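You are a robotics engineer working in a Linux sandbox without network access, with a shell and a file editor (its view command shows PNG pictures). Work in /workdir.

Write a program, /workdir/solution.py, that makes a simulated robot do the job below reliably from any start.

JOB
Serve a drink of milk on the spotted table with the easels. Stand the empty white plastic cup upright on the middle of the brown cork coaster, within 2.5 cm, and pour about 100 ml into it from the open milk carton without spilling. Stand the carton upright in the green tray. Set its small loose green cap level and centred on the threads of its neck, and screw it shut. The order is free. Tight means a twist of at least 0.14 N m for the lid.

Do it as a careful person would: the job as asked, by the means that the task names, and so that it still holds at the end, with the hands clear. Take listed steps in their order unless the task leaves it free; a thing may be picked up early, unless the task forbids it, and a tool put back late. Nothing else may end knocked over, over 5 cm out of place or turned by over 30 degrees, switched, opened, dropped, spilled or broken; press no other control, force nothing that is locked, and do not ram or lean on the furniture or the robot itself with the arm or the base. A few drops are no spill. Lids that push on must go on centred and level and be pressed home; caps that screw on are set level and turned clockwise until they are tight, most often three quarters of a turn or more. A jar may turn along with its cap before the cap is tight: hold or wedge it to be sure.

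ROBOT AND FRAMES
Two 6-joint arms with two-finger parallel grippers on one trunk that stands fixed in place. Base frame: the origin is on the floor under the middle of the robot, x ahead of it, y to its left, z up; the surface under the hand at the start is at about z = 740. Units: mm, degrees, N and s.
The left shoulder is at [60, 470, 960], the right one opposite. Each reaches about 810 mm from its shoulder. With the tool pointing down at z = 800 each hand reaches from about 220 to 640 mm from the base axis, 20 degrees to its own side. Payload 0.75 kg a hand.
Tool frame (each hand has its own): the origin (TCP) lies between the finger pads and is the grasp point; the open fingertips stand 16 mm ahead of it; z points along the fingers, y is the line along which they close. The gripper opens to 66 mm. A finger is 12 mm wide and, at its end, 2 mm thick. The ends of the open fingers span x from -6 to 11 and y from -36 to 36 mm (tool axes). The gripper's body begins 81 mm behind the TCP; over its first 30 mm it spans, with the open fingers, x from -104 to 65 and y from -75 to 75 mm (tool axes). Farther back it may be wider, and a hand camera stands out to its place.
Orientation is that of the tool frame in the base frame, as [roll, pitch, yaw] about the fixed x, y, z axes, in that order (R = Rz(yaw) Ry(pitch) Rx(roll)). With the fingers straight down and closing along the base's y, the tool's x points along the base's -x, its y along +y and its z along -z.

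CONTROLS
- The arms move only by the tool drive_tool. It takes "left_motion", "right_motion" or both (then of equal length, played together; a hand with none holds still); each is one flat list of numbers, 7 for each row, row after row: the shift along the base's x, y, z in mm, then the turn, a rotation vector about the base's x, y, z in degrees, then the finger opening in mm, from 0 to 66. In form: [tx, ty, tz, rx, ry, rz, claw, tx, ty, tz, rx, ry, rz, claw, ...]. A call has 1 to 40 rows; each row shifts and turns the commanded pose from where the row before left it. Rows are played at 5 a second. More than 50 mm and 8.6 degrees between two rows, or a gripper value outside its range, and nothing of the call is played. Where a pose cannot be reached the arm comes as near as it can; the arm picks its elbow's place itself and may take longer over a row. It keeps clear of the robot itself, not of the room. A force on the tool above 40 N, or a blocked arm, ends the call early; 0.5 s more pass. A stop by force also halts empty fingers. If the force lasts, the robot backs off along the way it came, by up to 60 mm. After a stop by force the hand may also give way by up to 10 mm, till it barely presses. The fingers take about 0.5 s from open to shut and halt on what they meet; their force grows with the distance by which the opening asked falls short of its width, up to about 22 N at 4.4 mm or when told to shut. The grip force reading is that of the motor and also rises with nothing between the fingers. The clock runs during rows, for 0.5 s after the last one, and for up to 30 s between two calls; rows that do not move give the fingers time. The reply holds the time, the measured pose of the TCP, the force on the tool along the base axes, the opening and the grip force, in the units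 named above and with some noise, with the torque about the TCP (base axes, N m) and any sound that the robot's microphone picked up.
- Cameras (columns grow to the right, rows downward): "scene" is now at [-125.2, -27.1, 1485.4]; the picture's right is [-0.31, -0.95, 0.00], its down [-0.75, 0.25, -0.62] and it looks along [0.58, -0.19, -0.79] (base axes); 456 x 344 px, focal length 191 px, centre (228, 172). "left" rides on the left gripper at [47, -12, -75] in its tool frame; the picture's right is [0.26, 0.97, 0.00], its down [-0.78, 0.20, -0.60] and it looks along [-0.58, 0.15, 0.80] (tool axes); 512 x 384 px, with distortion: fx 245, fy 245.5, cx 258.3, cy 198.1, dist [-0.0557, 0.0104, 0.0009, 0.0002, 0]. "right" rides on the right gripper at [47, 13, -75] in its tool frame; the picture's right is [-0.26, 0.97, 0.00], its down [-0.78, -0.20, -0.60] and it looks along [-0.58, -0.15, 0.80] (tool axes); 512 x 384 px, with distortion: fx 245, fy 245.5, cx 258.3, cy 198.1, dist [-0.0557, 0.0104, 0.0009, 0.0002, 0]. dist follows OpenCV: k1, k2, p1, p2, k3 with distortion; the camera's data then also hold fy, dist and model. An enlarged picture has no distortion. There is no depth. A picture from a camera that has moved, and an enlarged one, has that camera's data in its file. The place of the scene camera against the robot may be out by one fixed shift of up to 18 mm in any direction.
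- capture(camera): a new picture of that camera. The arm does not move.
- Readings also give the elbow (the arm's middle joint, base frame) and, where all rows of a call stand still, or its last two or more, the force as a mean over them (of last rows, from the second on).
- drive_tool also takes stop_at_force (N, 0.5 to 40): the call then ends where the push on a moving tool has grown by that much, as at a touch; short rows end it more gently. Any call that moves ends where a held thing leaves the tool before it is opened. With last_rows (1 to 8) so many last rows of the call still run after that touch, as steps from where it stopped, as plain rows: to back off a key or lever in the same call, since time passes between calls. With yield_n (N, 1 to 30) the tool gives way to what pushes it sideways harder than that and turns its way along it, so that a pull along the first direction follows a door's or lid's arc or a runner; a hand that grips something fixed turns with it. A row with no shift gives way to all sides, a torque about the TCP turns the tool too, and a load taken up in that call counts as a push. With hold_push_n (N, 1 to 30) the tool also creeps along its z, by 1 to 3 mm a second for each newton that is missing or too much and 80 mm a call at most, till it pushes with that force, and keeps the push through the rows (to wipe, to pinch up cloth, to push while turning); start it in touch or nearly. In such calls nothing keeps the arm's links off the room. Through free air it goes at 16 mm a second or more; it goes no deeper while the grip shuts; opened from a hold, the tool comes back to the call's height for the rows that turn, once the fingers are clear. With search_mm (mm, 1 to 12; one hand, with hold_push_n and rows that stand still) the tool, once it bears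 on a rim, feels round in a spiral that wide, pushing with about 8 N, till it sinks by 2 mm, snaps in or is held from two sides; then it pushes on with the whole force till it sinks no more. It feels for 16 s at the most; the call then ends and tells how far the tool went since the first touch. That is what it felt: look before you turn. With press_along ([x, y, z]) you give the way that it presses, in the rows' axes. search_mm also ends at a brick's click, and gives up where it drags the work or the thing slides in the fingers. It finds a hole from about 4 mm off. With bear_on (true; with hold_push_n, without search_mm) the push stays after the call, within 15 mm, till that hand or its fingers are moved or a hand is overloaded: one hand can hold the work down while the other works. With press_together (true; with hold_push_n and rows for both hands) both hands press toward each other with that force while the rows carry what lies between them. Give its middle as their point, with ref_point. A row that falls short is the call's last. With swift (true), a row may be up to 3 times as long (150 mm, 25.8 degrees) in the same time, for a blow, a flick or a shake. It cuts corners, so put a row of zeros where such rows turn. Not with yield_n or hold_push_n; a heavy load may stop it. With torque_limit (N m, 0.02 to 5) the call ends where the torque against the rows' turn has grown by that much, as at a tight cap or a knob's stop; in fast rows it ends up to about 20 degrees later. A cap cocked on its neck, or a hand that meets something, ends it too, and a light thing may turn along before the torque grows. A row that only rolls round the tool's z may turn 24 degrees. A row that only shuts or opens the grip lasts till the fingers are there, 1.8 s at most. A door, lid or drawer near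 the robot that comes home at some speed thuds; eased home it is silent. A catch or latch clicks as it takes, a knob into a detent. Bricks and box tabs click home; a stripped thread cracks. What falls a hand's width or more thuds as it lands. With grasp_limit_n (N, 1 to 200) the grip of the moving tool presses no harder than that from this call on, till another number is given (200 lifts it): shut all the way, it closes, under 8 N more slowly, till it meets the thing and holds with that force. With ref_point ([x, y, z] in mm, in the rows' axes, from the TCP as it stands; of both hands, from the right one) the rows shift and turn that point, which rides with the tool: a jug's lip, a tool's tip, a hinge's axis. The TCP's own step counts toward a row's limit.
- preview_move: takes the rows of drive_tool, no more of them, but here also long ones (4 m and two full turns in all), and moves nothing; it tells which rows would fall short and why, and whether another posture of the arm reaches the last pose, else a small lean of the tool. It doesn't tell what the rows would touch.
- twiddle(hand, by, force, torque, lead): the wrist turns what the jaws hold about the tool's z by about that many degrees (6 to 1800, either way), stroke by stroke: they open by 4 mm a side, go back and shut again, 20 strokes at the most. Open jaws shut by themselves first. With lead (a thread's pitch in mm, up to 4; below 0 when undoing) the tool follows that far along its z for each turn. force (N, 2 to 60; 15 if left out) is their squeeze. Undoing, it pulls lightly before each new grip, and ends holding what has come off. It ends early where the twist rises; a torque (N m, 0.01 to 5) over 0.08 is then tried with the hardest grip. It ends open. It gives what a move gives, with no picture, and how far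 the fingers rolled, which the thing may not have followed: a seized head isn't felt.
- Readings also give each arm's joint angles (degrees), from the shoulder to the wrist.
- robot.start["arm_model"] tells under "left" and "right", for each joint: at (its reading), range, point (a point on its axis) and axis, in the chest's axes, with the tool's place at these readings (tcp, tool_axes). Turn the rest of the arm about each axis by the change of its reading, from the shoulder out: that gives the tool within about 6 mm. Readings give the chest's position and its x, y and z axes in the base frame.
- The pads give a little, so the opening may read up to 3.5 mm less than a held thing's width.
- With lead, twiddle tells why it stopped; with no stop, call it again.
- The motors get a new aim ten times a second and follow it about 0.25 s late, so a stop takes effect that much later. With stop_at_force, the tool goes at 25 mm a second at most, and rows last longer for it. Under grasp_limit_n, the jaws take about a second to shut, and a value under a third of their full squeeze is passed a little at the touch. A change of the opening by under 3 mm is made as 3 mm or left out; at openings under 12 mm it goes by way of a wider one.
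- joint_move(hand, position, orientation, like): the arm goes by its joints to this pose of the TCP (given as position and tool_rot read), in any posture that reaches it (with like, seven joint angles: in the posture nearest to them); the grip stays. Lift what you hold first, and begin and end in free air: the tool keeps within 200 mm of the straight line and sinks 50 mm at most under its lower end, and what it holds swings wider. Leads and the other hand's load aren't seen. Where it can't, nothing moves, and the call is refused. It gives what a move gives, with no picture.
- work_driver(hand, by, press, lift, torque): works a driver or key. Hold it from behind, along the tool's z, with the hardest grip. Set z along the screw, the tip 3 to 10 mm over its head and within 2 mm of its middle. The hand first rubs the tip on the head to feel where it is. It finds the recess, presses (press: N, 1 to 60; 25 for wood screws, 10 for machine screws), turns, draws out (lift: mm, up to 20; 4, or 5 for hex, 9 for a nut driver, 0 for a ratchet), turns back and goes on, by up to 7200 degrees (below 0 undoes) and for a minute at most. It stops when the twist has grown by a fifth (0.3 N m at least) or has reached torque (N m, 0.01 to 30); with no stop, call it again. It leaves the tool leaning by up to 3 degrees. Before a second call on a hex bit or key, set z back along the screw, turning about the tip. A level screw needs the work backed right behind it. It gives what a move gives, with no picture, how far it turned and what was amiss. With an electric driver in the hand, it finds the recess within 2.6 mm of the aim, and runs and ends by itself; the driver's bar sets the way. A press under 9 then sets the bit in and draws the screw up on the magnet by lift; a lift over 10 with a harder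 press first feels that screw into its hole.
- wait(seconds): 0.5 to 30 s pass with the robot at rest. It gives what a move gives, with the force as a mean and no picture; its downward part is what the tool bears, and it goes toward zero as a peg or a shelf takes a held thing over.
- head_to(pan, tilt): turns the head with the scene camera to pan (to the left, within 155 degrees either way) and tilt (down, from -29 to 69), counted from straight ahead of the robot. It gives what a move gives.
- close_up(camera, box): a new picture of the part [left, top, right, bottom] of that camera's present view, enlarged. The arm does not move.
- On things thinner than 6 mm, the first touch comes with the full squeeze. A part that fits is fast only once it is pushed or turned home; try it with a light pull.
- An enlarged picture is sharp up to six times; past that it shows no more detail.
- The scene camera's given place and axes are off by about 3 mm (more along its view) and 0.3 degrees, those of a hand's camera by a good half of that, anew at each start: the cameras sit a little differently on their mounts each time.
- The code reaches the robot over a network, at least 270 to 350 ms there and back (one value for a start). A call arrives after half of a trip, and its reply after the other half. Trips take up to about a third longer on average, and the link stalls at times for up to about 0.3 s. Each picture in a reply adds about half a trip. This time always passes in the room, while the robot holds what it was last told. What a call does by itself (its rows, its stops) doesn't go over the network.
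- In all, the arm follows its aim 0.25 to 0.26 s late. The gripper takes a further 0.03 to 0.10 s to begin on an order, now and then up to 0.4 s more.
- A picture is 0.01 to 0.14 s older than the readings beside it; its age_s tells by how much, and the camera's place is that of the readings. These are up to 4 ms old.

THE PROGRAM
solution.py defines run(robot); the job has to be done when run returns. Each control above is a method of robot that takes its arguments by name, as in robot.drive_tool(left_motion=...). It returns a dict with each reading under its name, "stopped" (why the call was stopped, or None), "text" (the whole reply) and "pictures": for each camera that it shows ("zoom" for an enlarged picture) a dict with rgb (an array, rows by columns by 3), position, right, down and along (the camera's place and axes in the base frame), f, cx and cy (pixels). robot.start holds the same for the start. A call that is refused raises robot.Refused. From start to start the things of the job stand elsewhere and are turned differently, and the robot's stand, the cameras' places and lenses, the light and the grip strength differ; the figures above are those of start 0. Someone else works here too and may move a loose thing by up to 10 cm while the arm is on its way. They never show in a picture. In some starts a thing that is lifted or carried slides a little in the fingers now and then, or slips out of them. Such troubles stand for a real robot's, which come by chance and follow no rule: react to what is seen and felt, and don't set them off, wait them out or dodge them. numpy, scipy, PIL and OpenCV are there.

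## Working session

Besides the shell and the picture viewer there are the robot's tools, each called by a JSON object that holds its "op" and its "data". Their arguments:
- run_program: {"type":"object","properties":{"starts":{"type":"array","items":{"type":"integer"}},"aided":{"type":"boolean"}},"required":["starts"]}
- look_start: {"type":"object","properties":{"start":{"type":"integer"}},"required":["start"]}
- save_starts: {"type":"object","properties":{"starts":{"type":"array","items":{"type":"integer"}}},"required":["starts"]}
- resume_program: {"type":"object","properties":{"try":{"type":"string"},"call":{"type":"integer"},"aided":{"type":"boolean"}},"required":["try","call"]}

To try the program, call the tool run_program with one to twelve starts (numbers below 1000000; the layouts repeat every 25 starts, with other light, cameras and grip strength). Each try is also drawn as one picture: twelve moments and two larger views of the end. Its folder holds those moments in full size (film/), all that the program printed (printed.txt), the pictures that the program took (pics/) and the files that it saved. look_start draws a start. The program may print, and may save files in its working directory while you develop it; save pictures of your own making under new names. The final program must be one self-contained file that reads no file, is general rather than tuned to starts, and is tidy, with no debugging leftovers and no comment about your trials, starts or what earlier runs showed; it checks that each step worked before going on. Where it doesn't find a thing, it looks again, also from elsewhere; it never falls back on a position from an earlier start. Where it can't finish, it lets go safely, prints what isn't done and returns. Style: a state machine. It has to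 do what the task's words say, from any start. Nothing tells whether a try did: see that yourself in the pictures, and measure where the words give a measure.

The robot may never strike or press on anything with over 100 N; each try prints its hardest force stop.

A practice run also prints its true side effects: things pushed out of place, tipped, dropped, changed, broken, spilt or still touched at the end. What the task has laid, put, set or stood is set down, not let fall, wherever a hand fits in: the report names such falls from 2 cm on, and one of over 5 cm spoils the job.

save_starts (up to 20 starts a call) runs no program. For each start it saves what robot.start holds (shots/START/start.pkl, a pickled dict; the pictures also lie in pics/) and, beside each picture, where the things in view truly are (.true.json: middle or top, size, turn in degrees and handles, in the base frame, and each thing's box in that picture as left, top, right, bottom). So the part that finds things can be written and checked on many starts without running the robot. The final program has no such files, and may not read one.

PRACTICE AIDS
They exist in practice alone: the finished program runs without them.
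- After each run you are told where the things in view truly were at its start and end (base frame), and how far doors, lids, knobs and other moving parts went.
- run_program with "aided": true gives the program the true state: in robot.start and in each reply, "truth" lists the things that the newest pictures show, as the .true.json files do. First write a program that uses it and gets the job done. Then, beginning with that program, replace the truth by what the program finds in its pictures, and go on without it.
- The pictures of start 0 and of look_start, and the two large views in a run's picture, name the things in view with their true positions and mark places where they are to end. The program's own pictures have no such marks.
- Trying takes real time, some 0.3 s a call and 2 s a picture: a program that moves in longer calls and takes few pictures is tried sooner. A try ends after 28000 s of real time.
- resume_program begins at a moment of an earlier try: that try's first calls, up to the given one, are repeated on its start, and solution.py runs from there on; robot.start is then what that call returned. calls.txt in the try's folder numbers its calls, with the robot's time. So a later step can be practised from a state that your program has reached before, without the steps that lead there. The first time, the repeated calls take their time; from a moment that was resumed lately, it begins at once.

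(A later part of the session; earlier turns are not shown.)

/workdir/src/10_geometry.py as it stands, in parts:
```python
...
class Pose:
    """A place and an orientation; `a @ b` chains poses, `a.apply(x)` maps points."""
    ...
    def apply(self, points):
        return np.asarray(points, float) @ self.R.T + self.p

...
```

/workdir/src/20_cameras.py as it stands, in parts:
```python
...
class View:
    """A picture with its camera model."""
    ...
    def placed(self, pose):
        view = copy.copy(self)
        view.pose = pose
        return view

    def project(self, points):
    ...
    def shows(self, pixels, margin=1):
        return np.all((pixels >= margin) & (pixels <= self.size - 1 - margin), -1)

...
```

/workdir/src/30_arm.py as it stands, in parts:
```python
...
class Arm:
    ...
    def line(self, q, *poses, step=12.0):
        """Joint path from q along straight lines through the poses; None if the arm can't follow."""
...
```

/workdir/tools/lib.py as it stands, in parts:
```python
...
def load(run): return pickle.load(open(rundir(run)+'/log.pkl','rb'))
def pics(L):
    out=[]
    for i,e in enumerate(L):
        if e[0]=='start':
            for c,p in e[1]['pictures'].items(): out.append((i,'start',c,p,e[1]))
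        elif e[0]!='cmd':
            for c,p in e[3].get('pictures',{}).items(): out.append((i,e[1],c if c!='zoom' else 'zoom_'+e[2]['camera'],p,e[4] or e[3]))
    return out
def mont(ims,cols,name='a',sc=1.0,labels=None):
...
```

View /workdir/view/a.png

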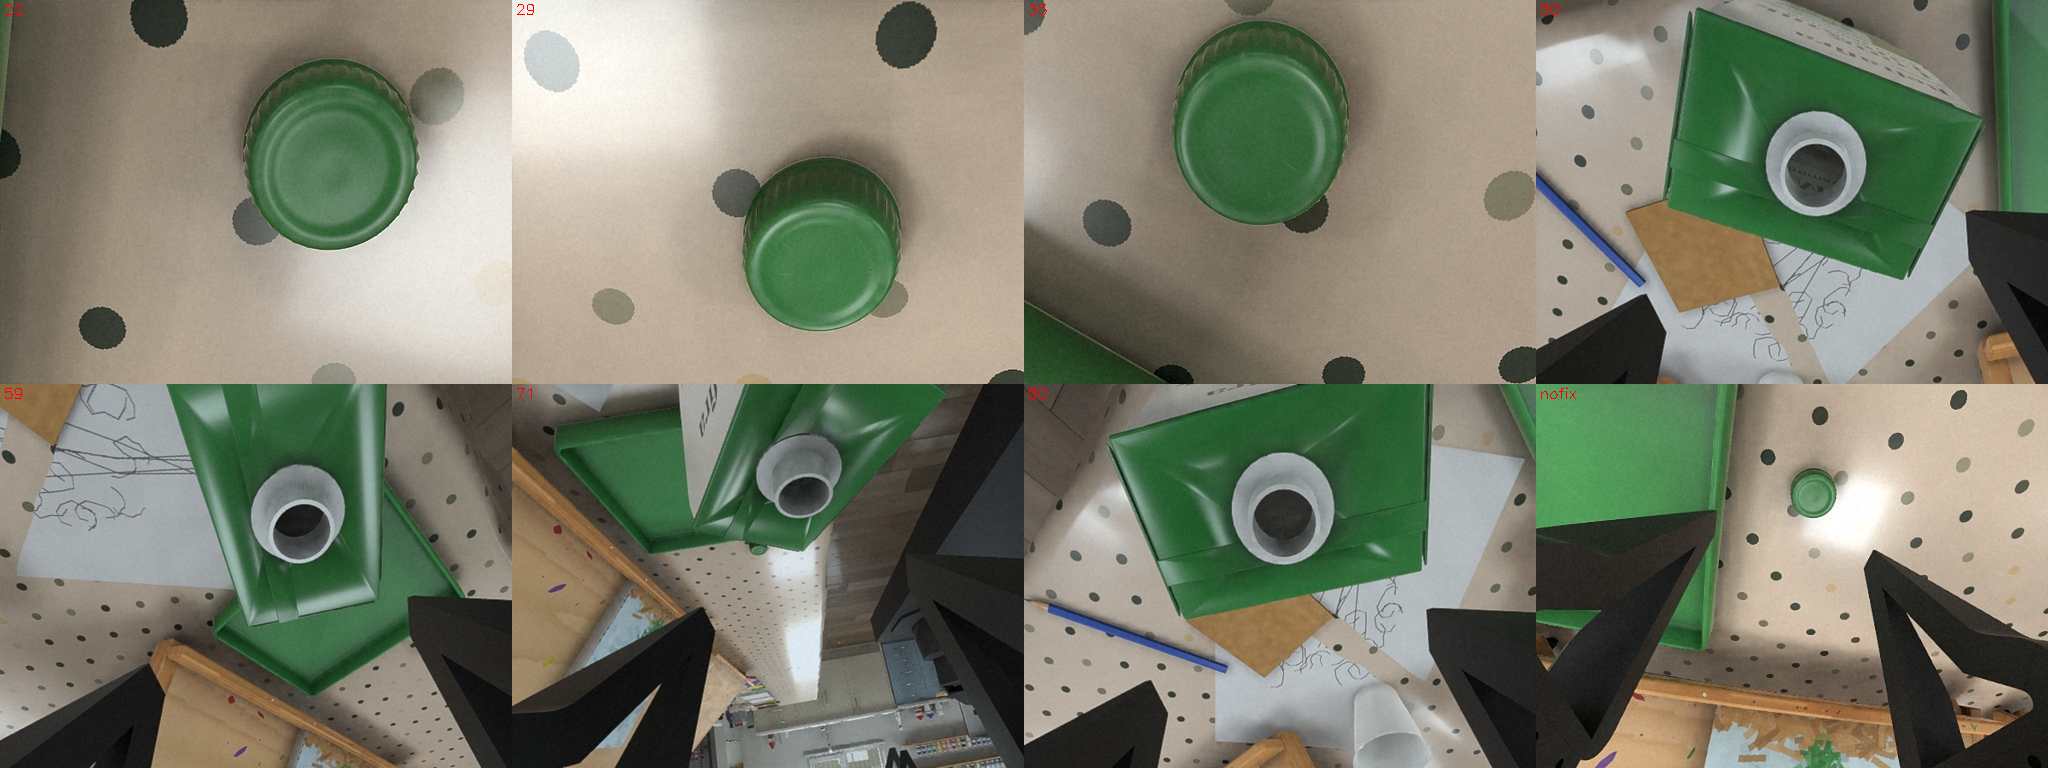

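```bash
cd /workdir/tools; cat > hull.py <<'E'
from lib import *
L=load('008')
sc=[Pose(*e[3]) for e in L if e[0]=='cmd' and e[1]=='scene'][0]
xs,ys,zs=np.arange(-130,90,2.),np.arange(-100,100,2.),np.arange(-250,30,2.)
G=np.stack(np.meshgrid(xs,ys,zs,indexing='ij'),-1); bad=np.zeros(G.shape[:3],int); n=0
for i,e in enumerate(L):
    if e[0]=='cmd' and e[1]=='hull':
        v=View(L[i-1][3]['pictures']['zoom']).placed(sc); T=Pose(*e[3])
        m=cv2.dilate((v.rgb.max(2)<95).astype('u1'),np.ones((2,2)))
        uv=v.project(T.apply(G)); ok=v.shows(uv); uv=np.where(ok[...,None],uv,0).round().astype(int)
        bad+=ok&(m[uv[...,1],uv[...,0]]==0); n+=1
H=bad<=0
print(n)
def show(A,u,w):
    im=cv2.resize(np.where(A,60,255).astype('u1'),None,fx=6,fy=6,interpolation=0); im=np.dstack([im]*3)
    for k,x in enumerate(u):
        if x%20==0: cv2.line(im,(0,k*6+3),(2000,k*6+3),(255,0,0)); cv2.putText(im,str(int(x)),(0,k*6),0,.4,(255,0,0))
    for k,x in enumerate(w):
        if x%20==0: cv2.line(im,(k*6+3,0),(k*6+3,2000),(255,0,0)); cv2.putText(im,str(int(x)),(k*6,12),0,.4,(255,0,0))
    return im
mont([show(H.any(1),xs,zs),show(H.any(0),ys,zs),show(H[:,:,zs>-130].any(2),xs,ys),show(H[:,np.abs(ys)>28].any(1),xs,zs)],2,sc=.9)
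E
python3 hull.py
```

```text
11
```

View /workdir/view/a.png

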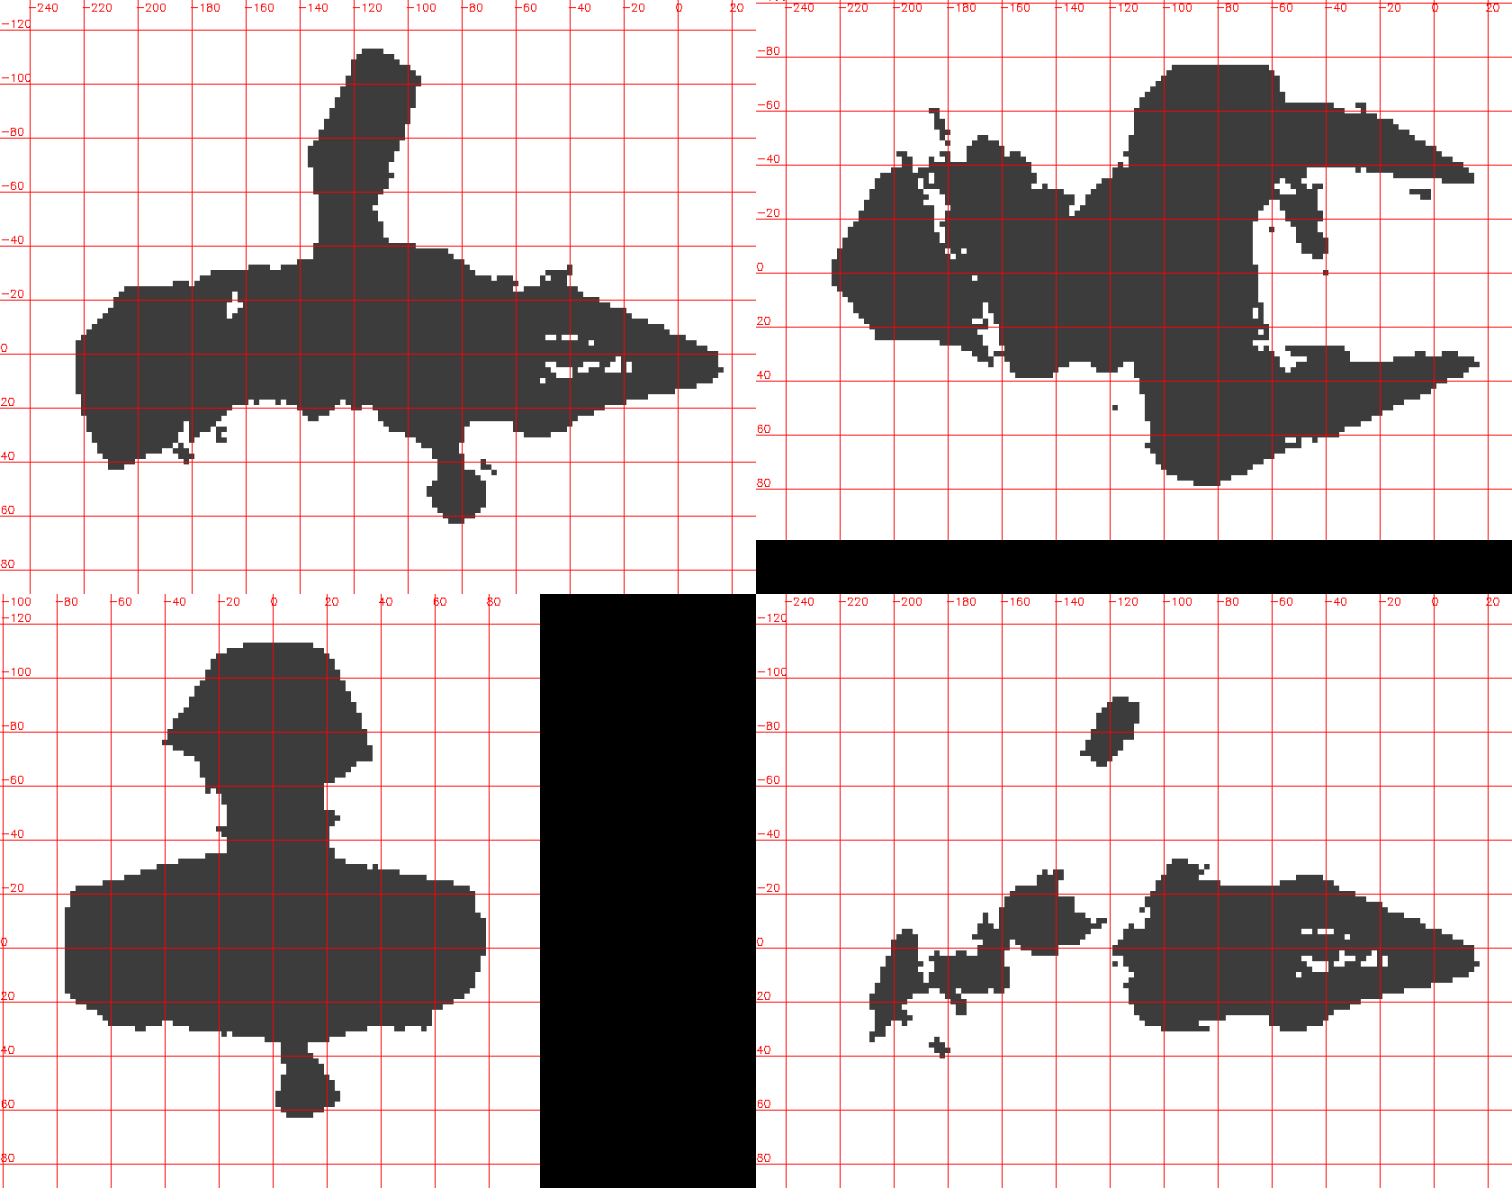

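```bash
cd /workdir && ls -R src exp tools && cat src/10_geometry.py src/20_cameras.py
```

```text
exp:
base.py
dev.py
e1.py
e2.py
e3.py
vis.py

src:
10_geometry.py
20_cameras.py
30_arm.py

tools:
cal.pkl
col.py
fr.py
hull.py
lat.py
lat2.py
lat3.py
lat4.py
lib.py
mont.py
t1.py
t2.py
truth.py
u.py
"""Serves a drink of milk: cup onto the coaster, 100 ml poured, carton into the tray, cap screwed on.

Units are mm, degrees and s. All places are kept in one table frame, which is tied to the
spots of the tablecloth: every picture that shows spots gives its camera's true pose, and
so corrects the arms' readings.
"""
import copy

import cv2
import numpy as np
from scipy.optimize import least_squares
from scipy.spatial.transform import Rotation

TABLE = 740.0
UP = np.array([0.0, 0.0, 1.0])


class Trouble(Exception):
    """A step did not work; it may be tried again."""


# ---------------------------------------------------------------- geometry

def turn(vector):
    return Rotation.from_rotvec(np.radians(vector)).as_matrix()


def turn_of(matrix):
    return np.degrees(Rotation.from_matrix(matrix).as_rotvec())


def about_z(angle):
    c, s = np.cos(np.radians(angle)), np.sin(np.radians(angle))
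    return np.array([[c, -s, 0.0], [s, c, 0.0], [0.0, 0.0, 1.0]])


def about_y(angle):
    c, s = np.cos(np.radians(angle)), np.sin(np.radians(angle))
    return np.array([[c, 0.0, s], [0.0, 1.0, 0.0], [-s, 0.0, c]])


def wrap(angle, period=360.0):
    return (angle + period / 2) % period - period / 2


def length(vector):
    return np.linalg.norm(vector, axis=-1)


def unit(vector):
    return vector / length(vector)[..., None]


def heading_of(vector):
    return np.degrees(np.arctan2(vector[1], vector[0]))


class Pose:
    """A place and an orientation; `a @ b` chains poses, `a.apply(x)` maps points."""

    def __init__(self, p=(0.0, 0.0, 0.0), R=np.eye(3)):
        self.p, self.R = np.array(p, float), np.array(R, float)

    def __matmul__(self, other):
        return Pose(self.apply(other.p), self.R @ other.R)

    def apply(self, points):
        return np.asarray(points, float) @ self.R.T + self.p

    def local(self, points):
        return (np.asarray(points, float) - self.p) @ self.R

    def inverse(self):
        return Pose(-self.p @ self.R, self.R.T)

    def shifted(self, shift):
        return Pose(self.p + shift, self.R)

    def ahead(self, distance):
        return self.shifted(distance * self.R[:, 2])

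    def turned(self, vector, centre=None):
        centre = self.p if centre is None else centre
        R = turn(vector)
        return Pose(centre + R @ (self.p - centre), R @ self.R)

    def towards(self, other, part):
        return Pose(self.p + part * (other.p - self.p), turn(part * turn_of(other.R @ self.R.T)) @ self.R)

    def gap(self, other):
        """Shift and turn that lead to the other pose."""
        return np.r_[other.p - self.p, turn_of(other.R @ self.R.T)]

    @property
    def yaw(self):
        return heading_of(self.R[:, 0])

    @property
    def tilt(self):
        return np.degrees(np.arccos(np.clip(self.R[2, 2], -1, 1)))


def standing(x, y, z, yaw=0.0):
    return Pose((x, y, z), about_z(yaw))


def aimed(point, heading, pitch, flipped=False):
    """Tool pose pointing along `heading`, `pitch` below the level; flipped has the camera on top."""
    return Pose(point, about_z(heading) @ about_y(90 + pitch) @ about_z(180 * flipped))


# ---------------------------------------------------------------- cameras and the cloth

class View:
    """A picture with its camera model."""

    def __init__(self, picture):
        self.rgb = np.ascontiguousarray(picture["rgb"], np.uint8)
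        u, _, v = np.linalg.svd(np.array([picture["right"], picture["down"], picture["along"]], float).T)
        self.pose = Pose(picture["position"], u @ v)
        self.focal = np.array([picture["f"], picture.get("fy", picture["f"])], float)
        self.centre = np.array([picture["cx"], picture["cy"]], float) - 0.5
        self.dist = np.array(picture["dist"], float) if "dist" in picture else None
        self.size = np.array(self.rgb.shape[1::-1])

    def placed(self, pose):
        view = copy.copy(self)
        view.pose = pose
        return view

    def project(self, points):
        d = self.pose.local(points)
        depth = np.maximum(d[..., 2], 1e-3)
        x, y = d[..., 0] / depth, d[..., 1] / depth
        if self.dist is not None:
            k1, k2, p1, p2, k3 = self.dist
            r2 = np.minimum(x * x + y * y, 3.0)
            gain = 1 + r2 * (k1 + r2 * (k2 + r2 * k3))
            skew_x, skew_y = np.clip(x, -2, 2), np.clip(y, -2, 2)
            x, y = (x * gain + 2 * p1 * skew_x * skew_y + p2 * (r2 + 2 * skew_x ** 2),
                    y * gain + 2 * p2 * skew_x * skew_y + p1 * (r2 + 2 * skew_y ** 2))
        return np.clip(np.stack([x, y], -1) * self.focal + self.centre, -2e4, 2e4)

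    def rays(self, pixels):
        flat = (np.asarray(pixels, float) - self.centre) / self.focal
        if self.dist is not None:
            flat = cv2.undistortPoints(flat.reshape(-1, 1, 2), np.eye(3), self.dist).reshape(flat.shape)
        return unit(np.concatenate([flat, np.ones(flat.shape[:-1] + (1,))], -1) @ self.pose.R.T)

    def on_level(self, pixels, z):
        rays = self.rays(pixels)
        return self.pose.p + rays * ((z - self.pose.p[2]) / rays[..., 2])[..., None]

    def shows(self, pixels, margin=1):
        return np.all((pixels >= margin) & (pixels <= self.size - 1 - margin), -1)

    def box(self, point, radius):
        """The part of the picture, in its own shape, that holds a ball round the point."""
        depth = max(self.pose.local(point)[2], radius)
        half = self.size / 2 * np.clip(2 * radius * self.focal[0] / depth / self.size[1], 1 / 6, 1)
        middle = np.clip(self.project(point), half, self.size - half)
        return [int(round(x)) for x in (*(middle - half), *(middle + half))]

    def sample(self, pixels):
        grid = np.asarray(pixels, np.float32)
        return cv2.remap(self.rgb.astype(np.float32), grid[..., 0], grid[..., 1], cv2.INTER_LINEAR,
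                         borderMode=cv2.BORDER_REPLICATE)

    def from_above(self, low, high, z, step):
        """The level z as a map: colours, the points they belong to, and where the picture covers it."""
        x, y = np.meshgrid(np.arange(low[0], high[0], step), np.arange(low[1], high[1], step), indexing="ij")
        points = np.stack([x, y, np.full(x.shape, float(z))], -1)
        pixels = self.project(points)
        return self.sample(pixels), points, self.shows(pixels)


def disc(radius):
    return cv2.getStructuringElement(cv2.MORPH_ELLIPSE, (2 * radius + 1, 2 * radius + 1))


class Cloth:
    """The tablecloth's lattice of spots. The spots' differing shades tell one from the other."""

    CELL = 43.7 * np.array([[0.0, 1.0], [0.6, 0.5]])
    INDEX = np.linalg.inv(CELL)

    def __init__(self):
        self.origin = None
        self.shades = {}

    @staticmethod
    def spots(view):
        """Rays to the spots in a picture, and their shades."""
        step = 1.25
        colour, points, covered = view.from_above((100, -800), (900, 800), TABLE, step)
        colour = cv2.GaussianBlur(colour, (0, 0), 0.8)
        red = colour[..., 0]
        dark = 1 - red / np.maximum(cv2.morphologyEx(red, cv2.MORPH_CLOSE, disc(7)), 1)
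        _, _, stats, centres = cv2.connectedComponentsWithStats(((dark > 0.15) & covered).astype(np.uint8))
        rows, cols = np.mgrid[-9:10, -9:10]
        radius = np.hypot(rows, cols)
        ring, core = (radius > 6.5) & (radius < 9), radius < 6.5
        found, shades = [], []
        for stat, centre in zip(stats[1:], centres[1:]):
            col, row = np.round(centre).astype(int)
            patch = np.s_[row - 9:row + 10, col - 9:col + 10]
            if not 12 < stat[4] < 130 or max(stat[2:4]) > 17 or min(row, col) < 9:
                continue
            if covered[patch].shape != ring.shape or not covered[patch][ring].all():
                continue
            around = colour[patch][ring]
            r, g, b = around.mean(0)
            if around[:, 0].min() < 0.72 * r or r < 55 or b < 0.6 * r or g > 1.1 * r:
                continue
            depth = dark[patch] * core
            weight = np.maximum(depth - 0.4 * depth.max(), 0)
            found.append(points[row, col] + step * np.array([(weight * rows).sum(), (weight * cols).sum(), 0]) / weight.sum())
            shades.append(depth.max())
        return unit(np.reshape(found, (-1, 3)) - view.pose.p), np.array(shades)

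    @classmethod
    def nearest(cls, points):
        """Indices of the lattice nodes nearest to points."""
        corners = np.floor(points @ cls.INDEX)[:, None] + np.array([[0, 0], [0, 1], [1, 0], [1, 1]])
        best = np.argmin(length(corners @ cls.CELL - points[:, None]), 1)
        return corners[np.arange(len(points)), best]

    @classmethod
    def fit(cls, rays, height, doubt):
        """Turn, place (up to a lattice step) and height of a camera, and how well they are known."""
        def ground(x):
            d = rays @ turn(x[3:]).T
            return x[:2] - d[:, :2] / d[:, 2:] * x[2]

        angles = np.linspace(-doubt, doubt, 2 * int(max(doubt, 2.5) + 0.5) + 1)
        turns = np.stack(np.meshgrid(angles, angles, angles), -1).reshape(-1, 3)
        d = np.einsum("nij,kj->nki", turn(turns), rays)
        phase = -d[..., :2] / d[..., 2:] @ (2 * np.pi * np.c_[cls.INDEX, cls.INDEX.sum(1)])
        guesses = []
        for h in height + height * np.linspace(-0.036, 0.036, 7):
            waves = np.exp(1j * (phase * h).astype(np.float32)).sum(1)
            strength = np.abs(waves).sum(1)
            for i in np.argsort(-strength)[:2]:
                guesses.append((strength[i], np.r_[-np.angle(waves[i, :2]) / (2 * np.pi) @ cls.CELL, h, turns[i]]))
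        best = None
        for _, x in sorted(guesses, key=lambda guess: -guess[0])[:4]:
            for scale in (3.0, 1.5, 0.7, 0.4):
                nodes = cls.nearest(ground(x))
                result = least_squares(lambda x: (ground(x) - nodes @ cls.CELL).ravel(), x,
                                       loss="cauchy", f_scale=scale, max_nfev=15)
                x = result.x
            miss = length(result.fun.reshape(-1, 2))
            score = np.exp(-miss ** 2 / 2).sum()
            if best is None or score > best[0]:
                spread = 0.2 * np.linalg.inv(result.jac.T @ result.jac + 1e-6 * np.eye(6))
                best = score, x, spread, nodes.astype(int), miss < 1.2
        return best[1:]

    def locate(self, views, doubt, reach=45.0):
        """True pose and covariance of the camera that took the views, or None if the spots don't tell."""
        guess = views[0].pose
        rays, shades = (np.concatenate(part) for part in zip(*map(self.spots, views)))
        if len(rays) < 10:
            return None
        x, spread, nodes, good = self.fit(rays, guess.p[2] - TABLE, doubt)
        if good.sum() < max(10, 0.35 * len(rays)) or length(x[3:]) > 2 * doubt + 1:
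            return None
        nodes, shades = nodes[good], shades[good]
        if self.origin is None:
            self.origin = guess.p[:2] - x[:2]
        middle = self.nearest((guess.p[:2] - self.origin - x[:2])[None])[0].astype(int)
        options = []
        for step in middle + np.array([(i, j) for i in range(-2, 3) for j in range(-2, 3)]):
            place = self.origin + x[:2] + step @ self.CELL
            off = length(place - guess.p[:2]) / reach
            pairs = [(self.shades[key], shade) for key, shade in zip(map(tuple, nodes + step), shades) if key in self.shades]
            likeness = np.corrcoef(np.transpose(pairs))[0, 1] * np.sqrt(len(pairs)) if len(pairs) > 5 else 0.0
            if off < 1:
                options.append((likeness - 4 * off ** 2, likeness, place, step))
        if not options:
            return None
        _, likeness, place, step = max(options, key=lambda option: option[0])
        if likeness > 3.5 or not self.shades:
            for key, shade in zip(map(tuple, nodes + step), shades):
                self.shades.setdefault(key, shade)
        elif reach > 20:
            return None
        return Pose((*place, TABLE + x[2]), turn(x[3:]) @ guess.R), spread
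```

```bash
cd /workdir && cat src/30_arm.py exp/dev.py exp/e3.py tools/lib.py tools/truth.py
```

```text
# ---------------------------------------------------------------- arms

class Chain:
    """Kinematics of one arm: waist, shoulder, elbow, forearm roll, wrist pitch, wrist roll."""

    def __init__(self, model, chest):
        points = np.array(model["point"], float)
        self.shoulder = points[1] + chest
        self.sense = np.sign(model["axis"][0][2])
        self.upper = length(points[3] - points[1])
        self.fore = length(points[5] - points[3])
        self.hand = length(model["tcp"] - points[5])
        upper = (points[3] - points[1]) @ about_z(self.sense * model["at"][0])
        self.crook = np.degrees(np.arctan2(upper[0], upper[2])) - model["at"][1]
        self.low, self.high = np.delete(np.array(model["range"], float), 2, 0).T

    def frames(self, q):
        """Elbow, wrist and tool pose."""
        waist = about_z(self.sense * q[0])
        elbow = self.shoulder + self.upper * waist @ about_y(q[1] + self.crook)[:, 2]
        fore = waist @ about_y(q[1] + q[2])
        wrist = elbow + self.fore * fore[:, 2]
        R = fore @ about_z(self.sense * q[3]) @ about_y(q[4]) @ about_z(self.sense * q[5])
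        return elbow, wrist, Pose(wrist + self.hand * R[:, 2], R)

    def tool(self, q):
        return self.frames(q)[2]

    def postures(self, pose):
        """The elbow-up joint angles for a tool pose, with the wrist either way round."""
        wrist = pose.p - self.hand * pose.R[:, 2] - self.shoulder
        span = length(wrist)
        if not abs(self.upper - self.fore) < span < self.upper + self.fore:
            return []
        lean = np.degrees(np.arctan2(length(wrist[:2]), wrist[2]))
        upper = lean - np.degrees(np.arccos((self.upper ** 2 + span ** 2 - self.fore ** 2) / (2 * self.upper * span)))
        fore = lean + np.degrees(np.arccos((self.fore ** 2 + span ** 2 - self.upper ** 2) / (2 * self.fore * span)))
        waist = heading_of(wrist)
        M = (about_z(waist) @ about_y(fore)).T @ pose.R
        pitch = np.degrees(np.arccos(np.clip(M[2, 2], -1, 1)))
        roll, spin = heading_of(M[:, 2]), heading_of((-M[2, 0], M[2, 1]))
        arm = [self.sense * waist, upper - self.crook, fore - upper + self.crook]
        return [np.array(arm + [wrap(self.sense * (roll + flip)), sign * pitch, wrap(self.sense * (spin + flip))])
                for flip, sign in ((0, 1), (180, -1))]

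    def solve(self, pose, near):
        options = [near + wrap(q - near) for q in self.postures(pose)]
        return min(options, key=lambda q: np.abs(q - near).sum()) if options else None


class Arm:
    """One arm, moved in true table coordinates.

    `error` holds what the readings lack (six joint offsets and a shift of the base), and is
    filtered from the cloth as the hand's camera sees it. `slack` and `play` describe how far
    each soft joint trails its command, so that commands can lead by as much.
    """

    MARGIN = np.array([5.0, 5.0, 30.0, 5.0, 5.0, 5.0])

    def __init__(self, robot, side):
        self.robot, self.side = robot, side
        self.chain = Chain(robot.start["arm_model"][side], np.array(robot.start["chest position"], float))
        self.error = np.zeros(9)
        self.spread = np.diag(np.array([0.7, 0.5, 0.6, 2.2, 1.6, 2.5, 20.0, 20.0, 3.0]) ** 2)
        self.lens = np.zeros(3)
        self.play = np.array([0.13, 0.75, 0.45, 0.15, 0.2, 0.15])
        self.slack, self.lead = np.zeros(6), np.zeros(6)
        self.read(robot.start)
        self.command = self.read_pose
        self.mount = self.read_pose.inverse() @ View(robot.start["pictures"][side]).pose
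        self.sighted_at = None
        self.claw = 66.0

    def read(self, reply):
        side = self.side
        self.read_pose = Pose(reply[side + "_position"],
                              Rotation.from_euler("xyz", reply[side + "_tool_rot"], degrees=True).as_matrix())
        coarse = np.delete(np.array(reply[side + "_joint angles"], float), 2)
        fine = self.chain.solve(self.read_pose, coarse)
        self.read_q = coarse if fine is None else np.clip(fine, coarse - 0.06, coarse + 0.06)
        self.opening = reply[side + "_opening"]
        self.force = np.array(reply.get(side + "_mean force", reply[side + "_ft_force"]), float)

    @property
    def q(self):
        return self.read_q + self.error[:6]

    @property
    def pose(self):
        return self.tool(self.q)

    def tool(self, q):
        return self.chain.tool(q).shifted(self.error[6:])

    def allows(self, q):
        low, high = self.chain.low + self.MARGIN, self.chain.high - 5.0
        return q is not None and bool(np.all((q > low) & (q < high)))

    def postures(self, pose):
        return [q for q in self.chain.postures(pose.shifted(-self.error[6:])) if self.allows(q)]

    def line(self, q, *poses, step=12.0):
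        """Joint path from q along straight lines through the poses; None if the arm can't follow."""
        path = [q]
        for goal in poses:
            start = self.tool(path[-1])
            gap = start.gap(goal)
            count = int(max(length(gap[:3]) / step, length(gap[3:]) / (step / 3))) + 1
            for part in np.arange(1, count + 1) / count:
                q = self.chain.solve(start.towards(goal, part).shifted(-self.error[6:]), path[-1])
                if not self.allows(q) or np.abs(q - path[-1]).max() > 1.6 * step or abs(q[4]) < 10:
                    return None
                path.append(q)
        return path

    # ---- sight

    def view(self, picture):
        """A hand picture, placed by the corrected readings."""
        view = View(picture)
        fresh = self.chain.solve(view.pose @ self.mount.inverse(), self.read_q)
        if fresh is not None and np.abs(fresh - self.read_q).max() < 1.0:
            self.read_q = fresh
        return view.placed(self.pose @ self.mount.shifted(self.lens))

    def correct(self, camera, spread):
        """Takes in the camera's true pose."""
        mount = self.mount.shifted(self.lens)
        if self.sighted_at is not None:
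            moved = min(1.0, 0.15 + np.abs(self.read_q - self.sighted_at).max() / 25)
            self.spread += np.diag((moved * np.array([0.2, 0.15, 0.15, 0.1, 0.15, 0.1, 0.7, 0.7, 0.7])) ** 2)
        self.sighted_at = self.read_q
        before, H = self.error, np.zeros((6, 9))
        for _ in range(3):
            seen = self.pose @ mount
            H[:3, 6:] = np.eye(3)
            for i in range(6):
                H[:, i] = seen.gap(self.tool(self.q + 0.1 * np.eye(6)[i]) @ mount) / 0.1
            noise = spread + np.diag([0.02] * 3 + [0.002] * 3)
            gain = self.spread @ H.T @ np.linalg.inv(H @ self.spread @ H.T + noise)
            self.error = before + gain @ (seen.gap(camera) + H @ (self.error - before))
        self.spread = (np.eye(9) - gain @ H) @ self.spread

    # ---- motion

    def drive(self, joints, claws=None, rest=1, sharp=6.0, **options):
        """Plays one row for each set of true joint angles. Returns why it was stopped, or None."""
        rows, last, lead, command = [], self.q, self.lead, self.command
        claws = [self.claw] * len(joints) if claws is None else claws
        for q, claw in zip(joints, claws):
            lead = np.clip(lead + sharp * (q - last), -self.play, self.play)
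            pose = self.chain.tool(q - self.error[:6] + self.slack + lead)
            rows.append([*command.gap(pose), claw])
            last, command = q, pose
        rows += [[0.0] * 6 + [claws[-1]]] * rest
        reply = self.robot.drive_tool(**{self.side + "_motion": [float(x) for row in rows for x in row]}, **options)
        self.read(reply)
        self.claw = claws[-1]
        if reply["stopped"]:
            self.rebase()
        else:
            self.command, self.lead = command, lead
            self.slack = self.slack + last - self.q
        return reply["stopped"]

    def jump(self, q):
        """Goes by the joints to a posture in free air; the robot's aim is then known exactly."""
        aim = q - self.error[:6]
        self.command = self.chain.tool(aim)
        self.lead, self.slack = np.zeros(6), np.zeros(6)
        reply = self.robot.joint_move(hand=self.side, position=self.command.p.tolist(), like=np.insert(aim, 2, 0.0).tolist(),
                                      orientation=Rotation.from_matrix(self.command.R).as_euler("xyz", degrees=True).tolist())
        self.read(reply)
        if reply["stopped"]:
            self.rebase()
        return reply["stopped"]

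    def rebase(self):
        """After a stop the robot's own aim is unknown; it is taken to lie in the middle of the play."""
        self.lead = np.zeros(6)
        self.command = self.chain.tool(self.read_q + self.slack)

    def follow(self, path, speed=1.0, **options):
        """Follows a joint path, starting and ending gently. Speed 1 is about 150 mm/s."""
        path = np.array([self.q, *path[1:]])
        poses = [self.tool(q) for q in path]
        gaps = np.array([a.gap(b) for a, b in zip(poses, poses[1:])])
        cost = np.max([length(gaps[:, :3]) / 30, length(gaps[:, 3:]) / 6, np.abs(np.diff(path, axis=0)).max(1) / 9], 0)
        along = np.r_[0, np.cumsum(cost / speed + 1e-6)]
        legs = np.linspace(0, along[-1], int(along[-1] / 30) + 2)
        for start, end in zip(legs, legs[1:]):
            count = int(end - start + min(5, 3 * np.sqrt(end - start))) + 1
            pace = np.minimum(np.minimum(np.arange(count), np.arange(count)[::-1]) + 1, 5)
            times = start + (end - start) * np.cumsum(pace) / pace.sum()
            stopped = self.drive(np.transpose([np.interp(times, along, joint) for joint in path.T]), **options)
            if stopped:
                return stopped
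        return None

    def settle(self, goal, within=0.8, tries=6):
        """Nudges the joints through their friction until the tool stands at the goal."""
        for _ in range(tries):
            gap = self.pose.gap(goal)
            q = self.chain.solve(goal.shifted(-self.error[6:]), self.q)
            if q is None or length(gap[:3]) < within and length(gap[3:]) < 0.6 * within:
                break
            want = np.where(np.abs(q - self.q) > 0.06, q - self.q, 0.0)
            start, reverses = self.q, want * self.lead < 0
            if self.drive([start + want], sharp=1e3):
                break
            short = (start + want - self.q) * np.sign(want)
            stuck = (want != 0) & (np.abs(self.q - start) < 0.04)
            change = np.where(reverses, np.clip(short / 2, -0.3, 0.3), 0) + np.where(stuck, 0.1 * self.play, 0)
            change = np.clip(self.play + change, 0.05, 1.6) - self.play
            self.play = self.play + change
            self.lead = self.lead + change * np.sign(want)
            self.slack = self.slack - change * np.sign(want) + np.where(stuck, 0.2 * self.play * np.sign(want), 0)
        return length(self.pose.p - goal.p)

    def grip(self, opening, rest=2, **options):
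        reply = self.robot.drive_tool(**{self.side + "_motion": [0.0] * 6 + [float(opening)] + ([0.0] * 6 + [float(opening)]) * rest}, **options)
        self.read(reply)
        self.claw = opening
        if reply["stopped"]:
            self.rebase()
        return self.opening


import pickle as _pickle, time as _time
np.set_printoptions(precision=1,suppress=True,linewidth=220)
class Logged:
    def __init__(s,robot):
        s._r=robot; s.start=robot.start; s.Refused=robot.Refused; s.log=[('start',robot.start)]; s.last=robot.start; s.n=0; s.tag=''; s.truth={}
        s._truth(robot.start)
    def _truth(s,r):
        for t in r.get('truth',[]): s.truth[t['name']]=t
    def __getattr__(s,name):
        def call(**k):
            r=getattr(s._r,name)(**k); s.n+=1; s._truth(r)
            if 'left_position' in r: s.last=r
            s.log.append((name,s.tag,k,r,None if 'left_position' in r else {a:b for a,b in s.last.items() if a!='pictures'}))
            if r.get('stopped'): print('   STOP',s.n,r['stopped'])
            for key in r:
                if 'sound' in key or 'heard' in key: print('   SOUND',s.n,key,r[key])
            return r
        return call
    def save(s): _pickle.dump(s.log,open('log.pkl','wb'))
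def run(robot):
    robot=Logged(robot)
    try: main(robot)
    finally: robot.save()
def main(robot):
    L,R=Arm(robot,'left'),Arm(robot,'right'); cloth=Cloth()
    def go(a,pose,within=1.0,speed=1):
        path=a.line(a.q,pose)
        if path is None: print('no path'); return False
        a.follow(path,speed); g0=a.pose.gap(pose); n=robot.n
        a.settle(pose,within); print(robot.n,g0[:3],robot.n-n,a.pose.gap(pose)[:3]); robot.log.append(('cmd','slack',a.side,(a.q,a.slack,a.play)))
        return True
    def sight(a):
        robot.tag='cal'
        r=robot.capture(camera=a.side); v=a.view(r['pictures'][a.side]); o=cloth.locate([v],6 if a.sighted_at is None else 1.5,45)
        if o is None: print('   no fix'); return
        g=v.pose.gap(o[0]); a.correct(*o); print('   fix',g); robot.log.append(('cmd','sight',a.side,(a.pose.p,a.pose.R,o[0].p,o[0].R)))
    for a,p in ((L,(230,400,1080)),(R,(250,-560,1080))):
        q=a.chain.solve(aimed(p,0,90),a.q); a.jump(q)
    robot.head_to(pan=0,tilt=50); scene=View(robot.capture(camera='scene')['pictures']['scene'])
    def zoom(X,half):
        u,v=scene.project(X); return View(robot.close_up(camera='scene',box=[int(u-half),int(v-half*.755),int(u+half),int(v+half*.755)])['pictures']['zoom'])
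    robot.tag='survey'
    tiles=[zoom((430,y,740),76) for y in (260,-260)]
    pose,_=cloth.locate(tiles,1.); print('scene',tiles[0].pose.gap(pose)); scene=scene.placed(pose); robot.log.append(('cmd','scene',None,(pose.p,pose.R)))
    sight(L); sight(R)
    T=robot.truth; ca=np.array(T['long life milk carton']['centre']); cu=np.array(T['plastic cup']['centre']); li=np.array(T['lid']['centre'])
    robot.tag='thing'
    for X in (ca,cu,li,T['cork coaster back']['centre']): zoom(X,38)
    def closeups(a,X,half):
        r=robot.capture(camera=a.side); v=a.view(r['pictures'][a.side]); u,w=v.project(X); robot.tag='near'
        robot.close_up(camera=a.side,box=v.box(X,half)); robot.log.append(('cmd','near',a.side,(v.pose.p,v.pose.R)))
    for h,p in ((0,90),(70,70),(-70,80)):
        if go(L,aimed(li+[0,0,70],h,p)): sight(L); closeups(L,li,30)
    go(L,aimed(li+[0,0,300],0,90)); go(L,aimed((230,400,1080),0,90),3)
    for h,p,dz in ((0,90,180),(60,70,170),(100,50,160),(-30,80,170)):
        if go(R,aimed(ca+[0,0,dz],h,p)): sight(R); closeups(R,ca+[0,0,90],62)
    for h,p in ((20,80),(60,70)):
        if go(R,aimed(cu+[0,0,260],h,p)) and go(R,aimed(cu+[0,0,120],h,p)): sight(R); closeups(R,cu+[0,0,20],60)
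    go(R,R.pose.shifted([-100,-80,160]))
    c=np.array([330,-330,1000.])
    go(R,aimed(c,0,90)); sight(R)
    for h,p,roll in ((0,90,0),(45,90,0),(90,90,0),(-45,90,0),(-90,90,0),(0,90,0),(60,60,0),(100,30,0),(100,30,45),(100,30,90),(100,30,0),(100,30,-45),(100,30,-90),(100,30,-135),(100,30,-180)):
        if go(R,aimed(c,h,p)@Pose(R=about_z(roll)),.8):
            robot.tag='hull'; zoom(R.pose.ahead(-100).p,76); robot.log.append(('cmd','hull',None,(R.pose.p,R.pose.R)))
import glob,pickle,sys,time,json
for _f in sorted(glob.glob('/workdir/src/[0-8]*.py')): exec(compile(open(_f).read(),_f,'exec'))
np.set_printoptions(precision=2,suppress=True,linewidth=200)
def rundir(run): return sorted(glob.glob(f'/workdir/runs/{run}*'))[0]
def load(run): return pickle.load(open(rundir(run)+'/log.pkl','rb'))
def pics(L):
    out=[]
    for i,e in enumerate(L):
        if e[0]=='start':
            for c,p in e[1]['pictures'].items(): out.append((i,'start',c,p,e[1]))
        elif e[0]!='cmd':
            for c,p in e[3].get('pictures',{}).items(): out.append((i,e[1],c if c!='zoom' else 'zoom_'+e[2]['camera'],p,e[4] or e[3]))
    return out
def mont(ims,cols,name='a',sc=1.0,labels=None):
    ims=[cv2.resize(np.clip(i,0,255).astype('u1')[...,::-1] if i.ndim==3 else cv2.cvtColor(np.clip(i,0,255).astype('u1'),cv2.COLOR_GRAY2BGR),None,fx=sc,fy=sc,interpolation=cv2.INTER_AREA if sc<1 else cv2.INTER_CUBIC) for i in ims]
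    h=max(i.shape[0] for i in ims);w=max(i.shape[1] for i in ims); rows=(len(ims)+cols-1)//cols
    M=np.zeros((rows*h,cols*w,3),np.uint8)
    for k,i in enumerate(ims):
        i=i.copy()
        if labels: cv2.putText(i,str(labels[k]),(3,14),0,0.5,(0,0,255),1)
        M[k//cols*h:k//cols*h+i.shape[0],k%cols*w:k%cols*w+i.shape[1]]=i
    cv2.imwrite(f'/workdir/view/{name}.png',M)
import json,pickle,sys
def truth(s):
    T={}
    for c in ['scene','left','right']:
        for t in json.load(open(f'/workdir/shots/{s}/pics/000_{c}.true.json'))['things']:
            T.setdefault(t['name'],t)
    return T
def start(s): return pickle.load(open(f'/workdir/shots/{s}/start.pkl','rb'))
if __name__=='__main__':
  for s in range(25):
    T=truth(s); d=start(s)
    print('--',s,'L',d['left_position'],'R',d['right_position'],'head',d['head pan, tilt'],'chest',d['chest position'])
    for n,t in T.items():
        if n in('finished tray',): continue
        print('   ',n,t.get('centre'),t.get('size'),t.get('yaw'),t.get('foot_top_z'))
```

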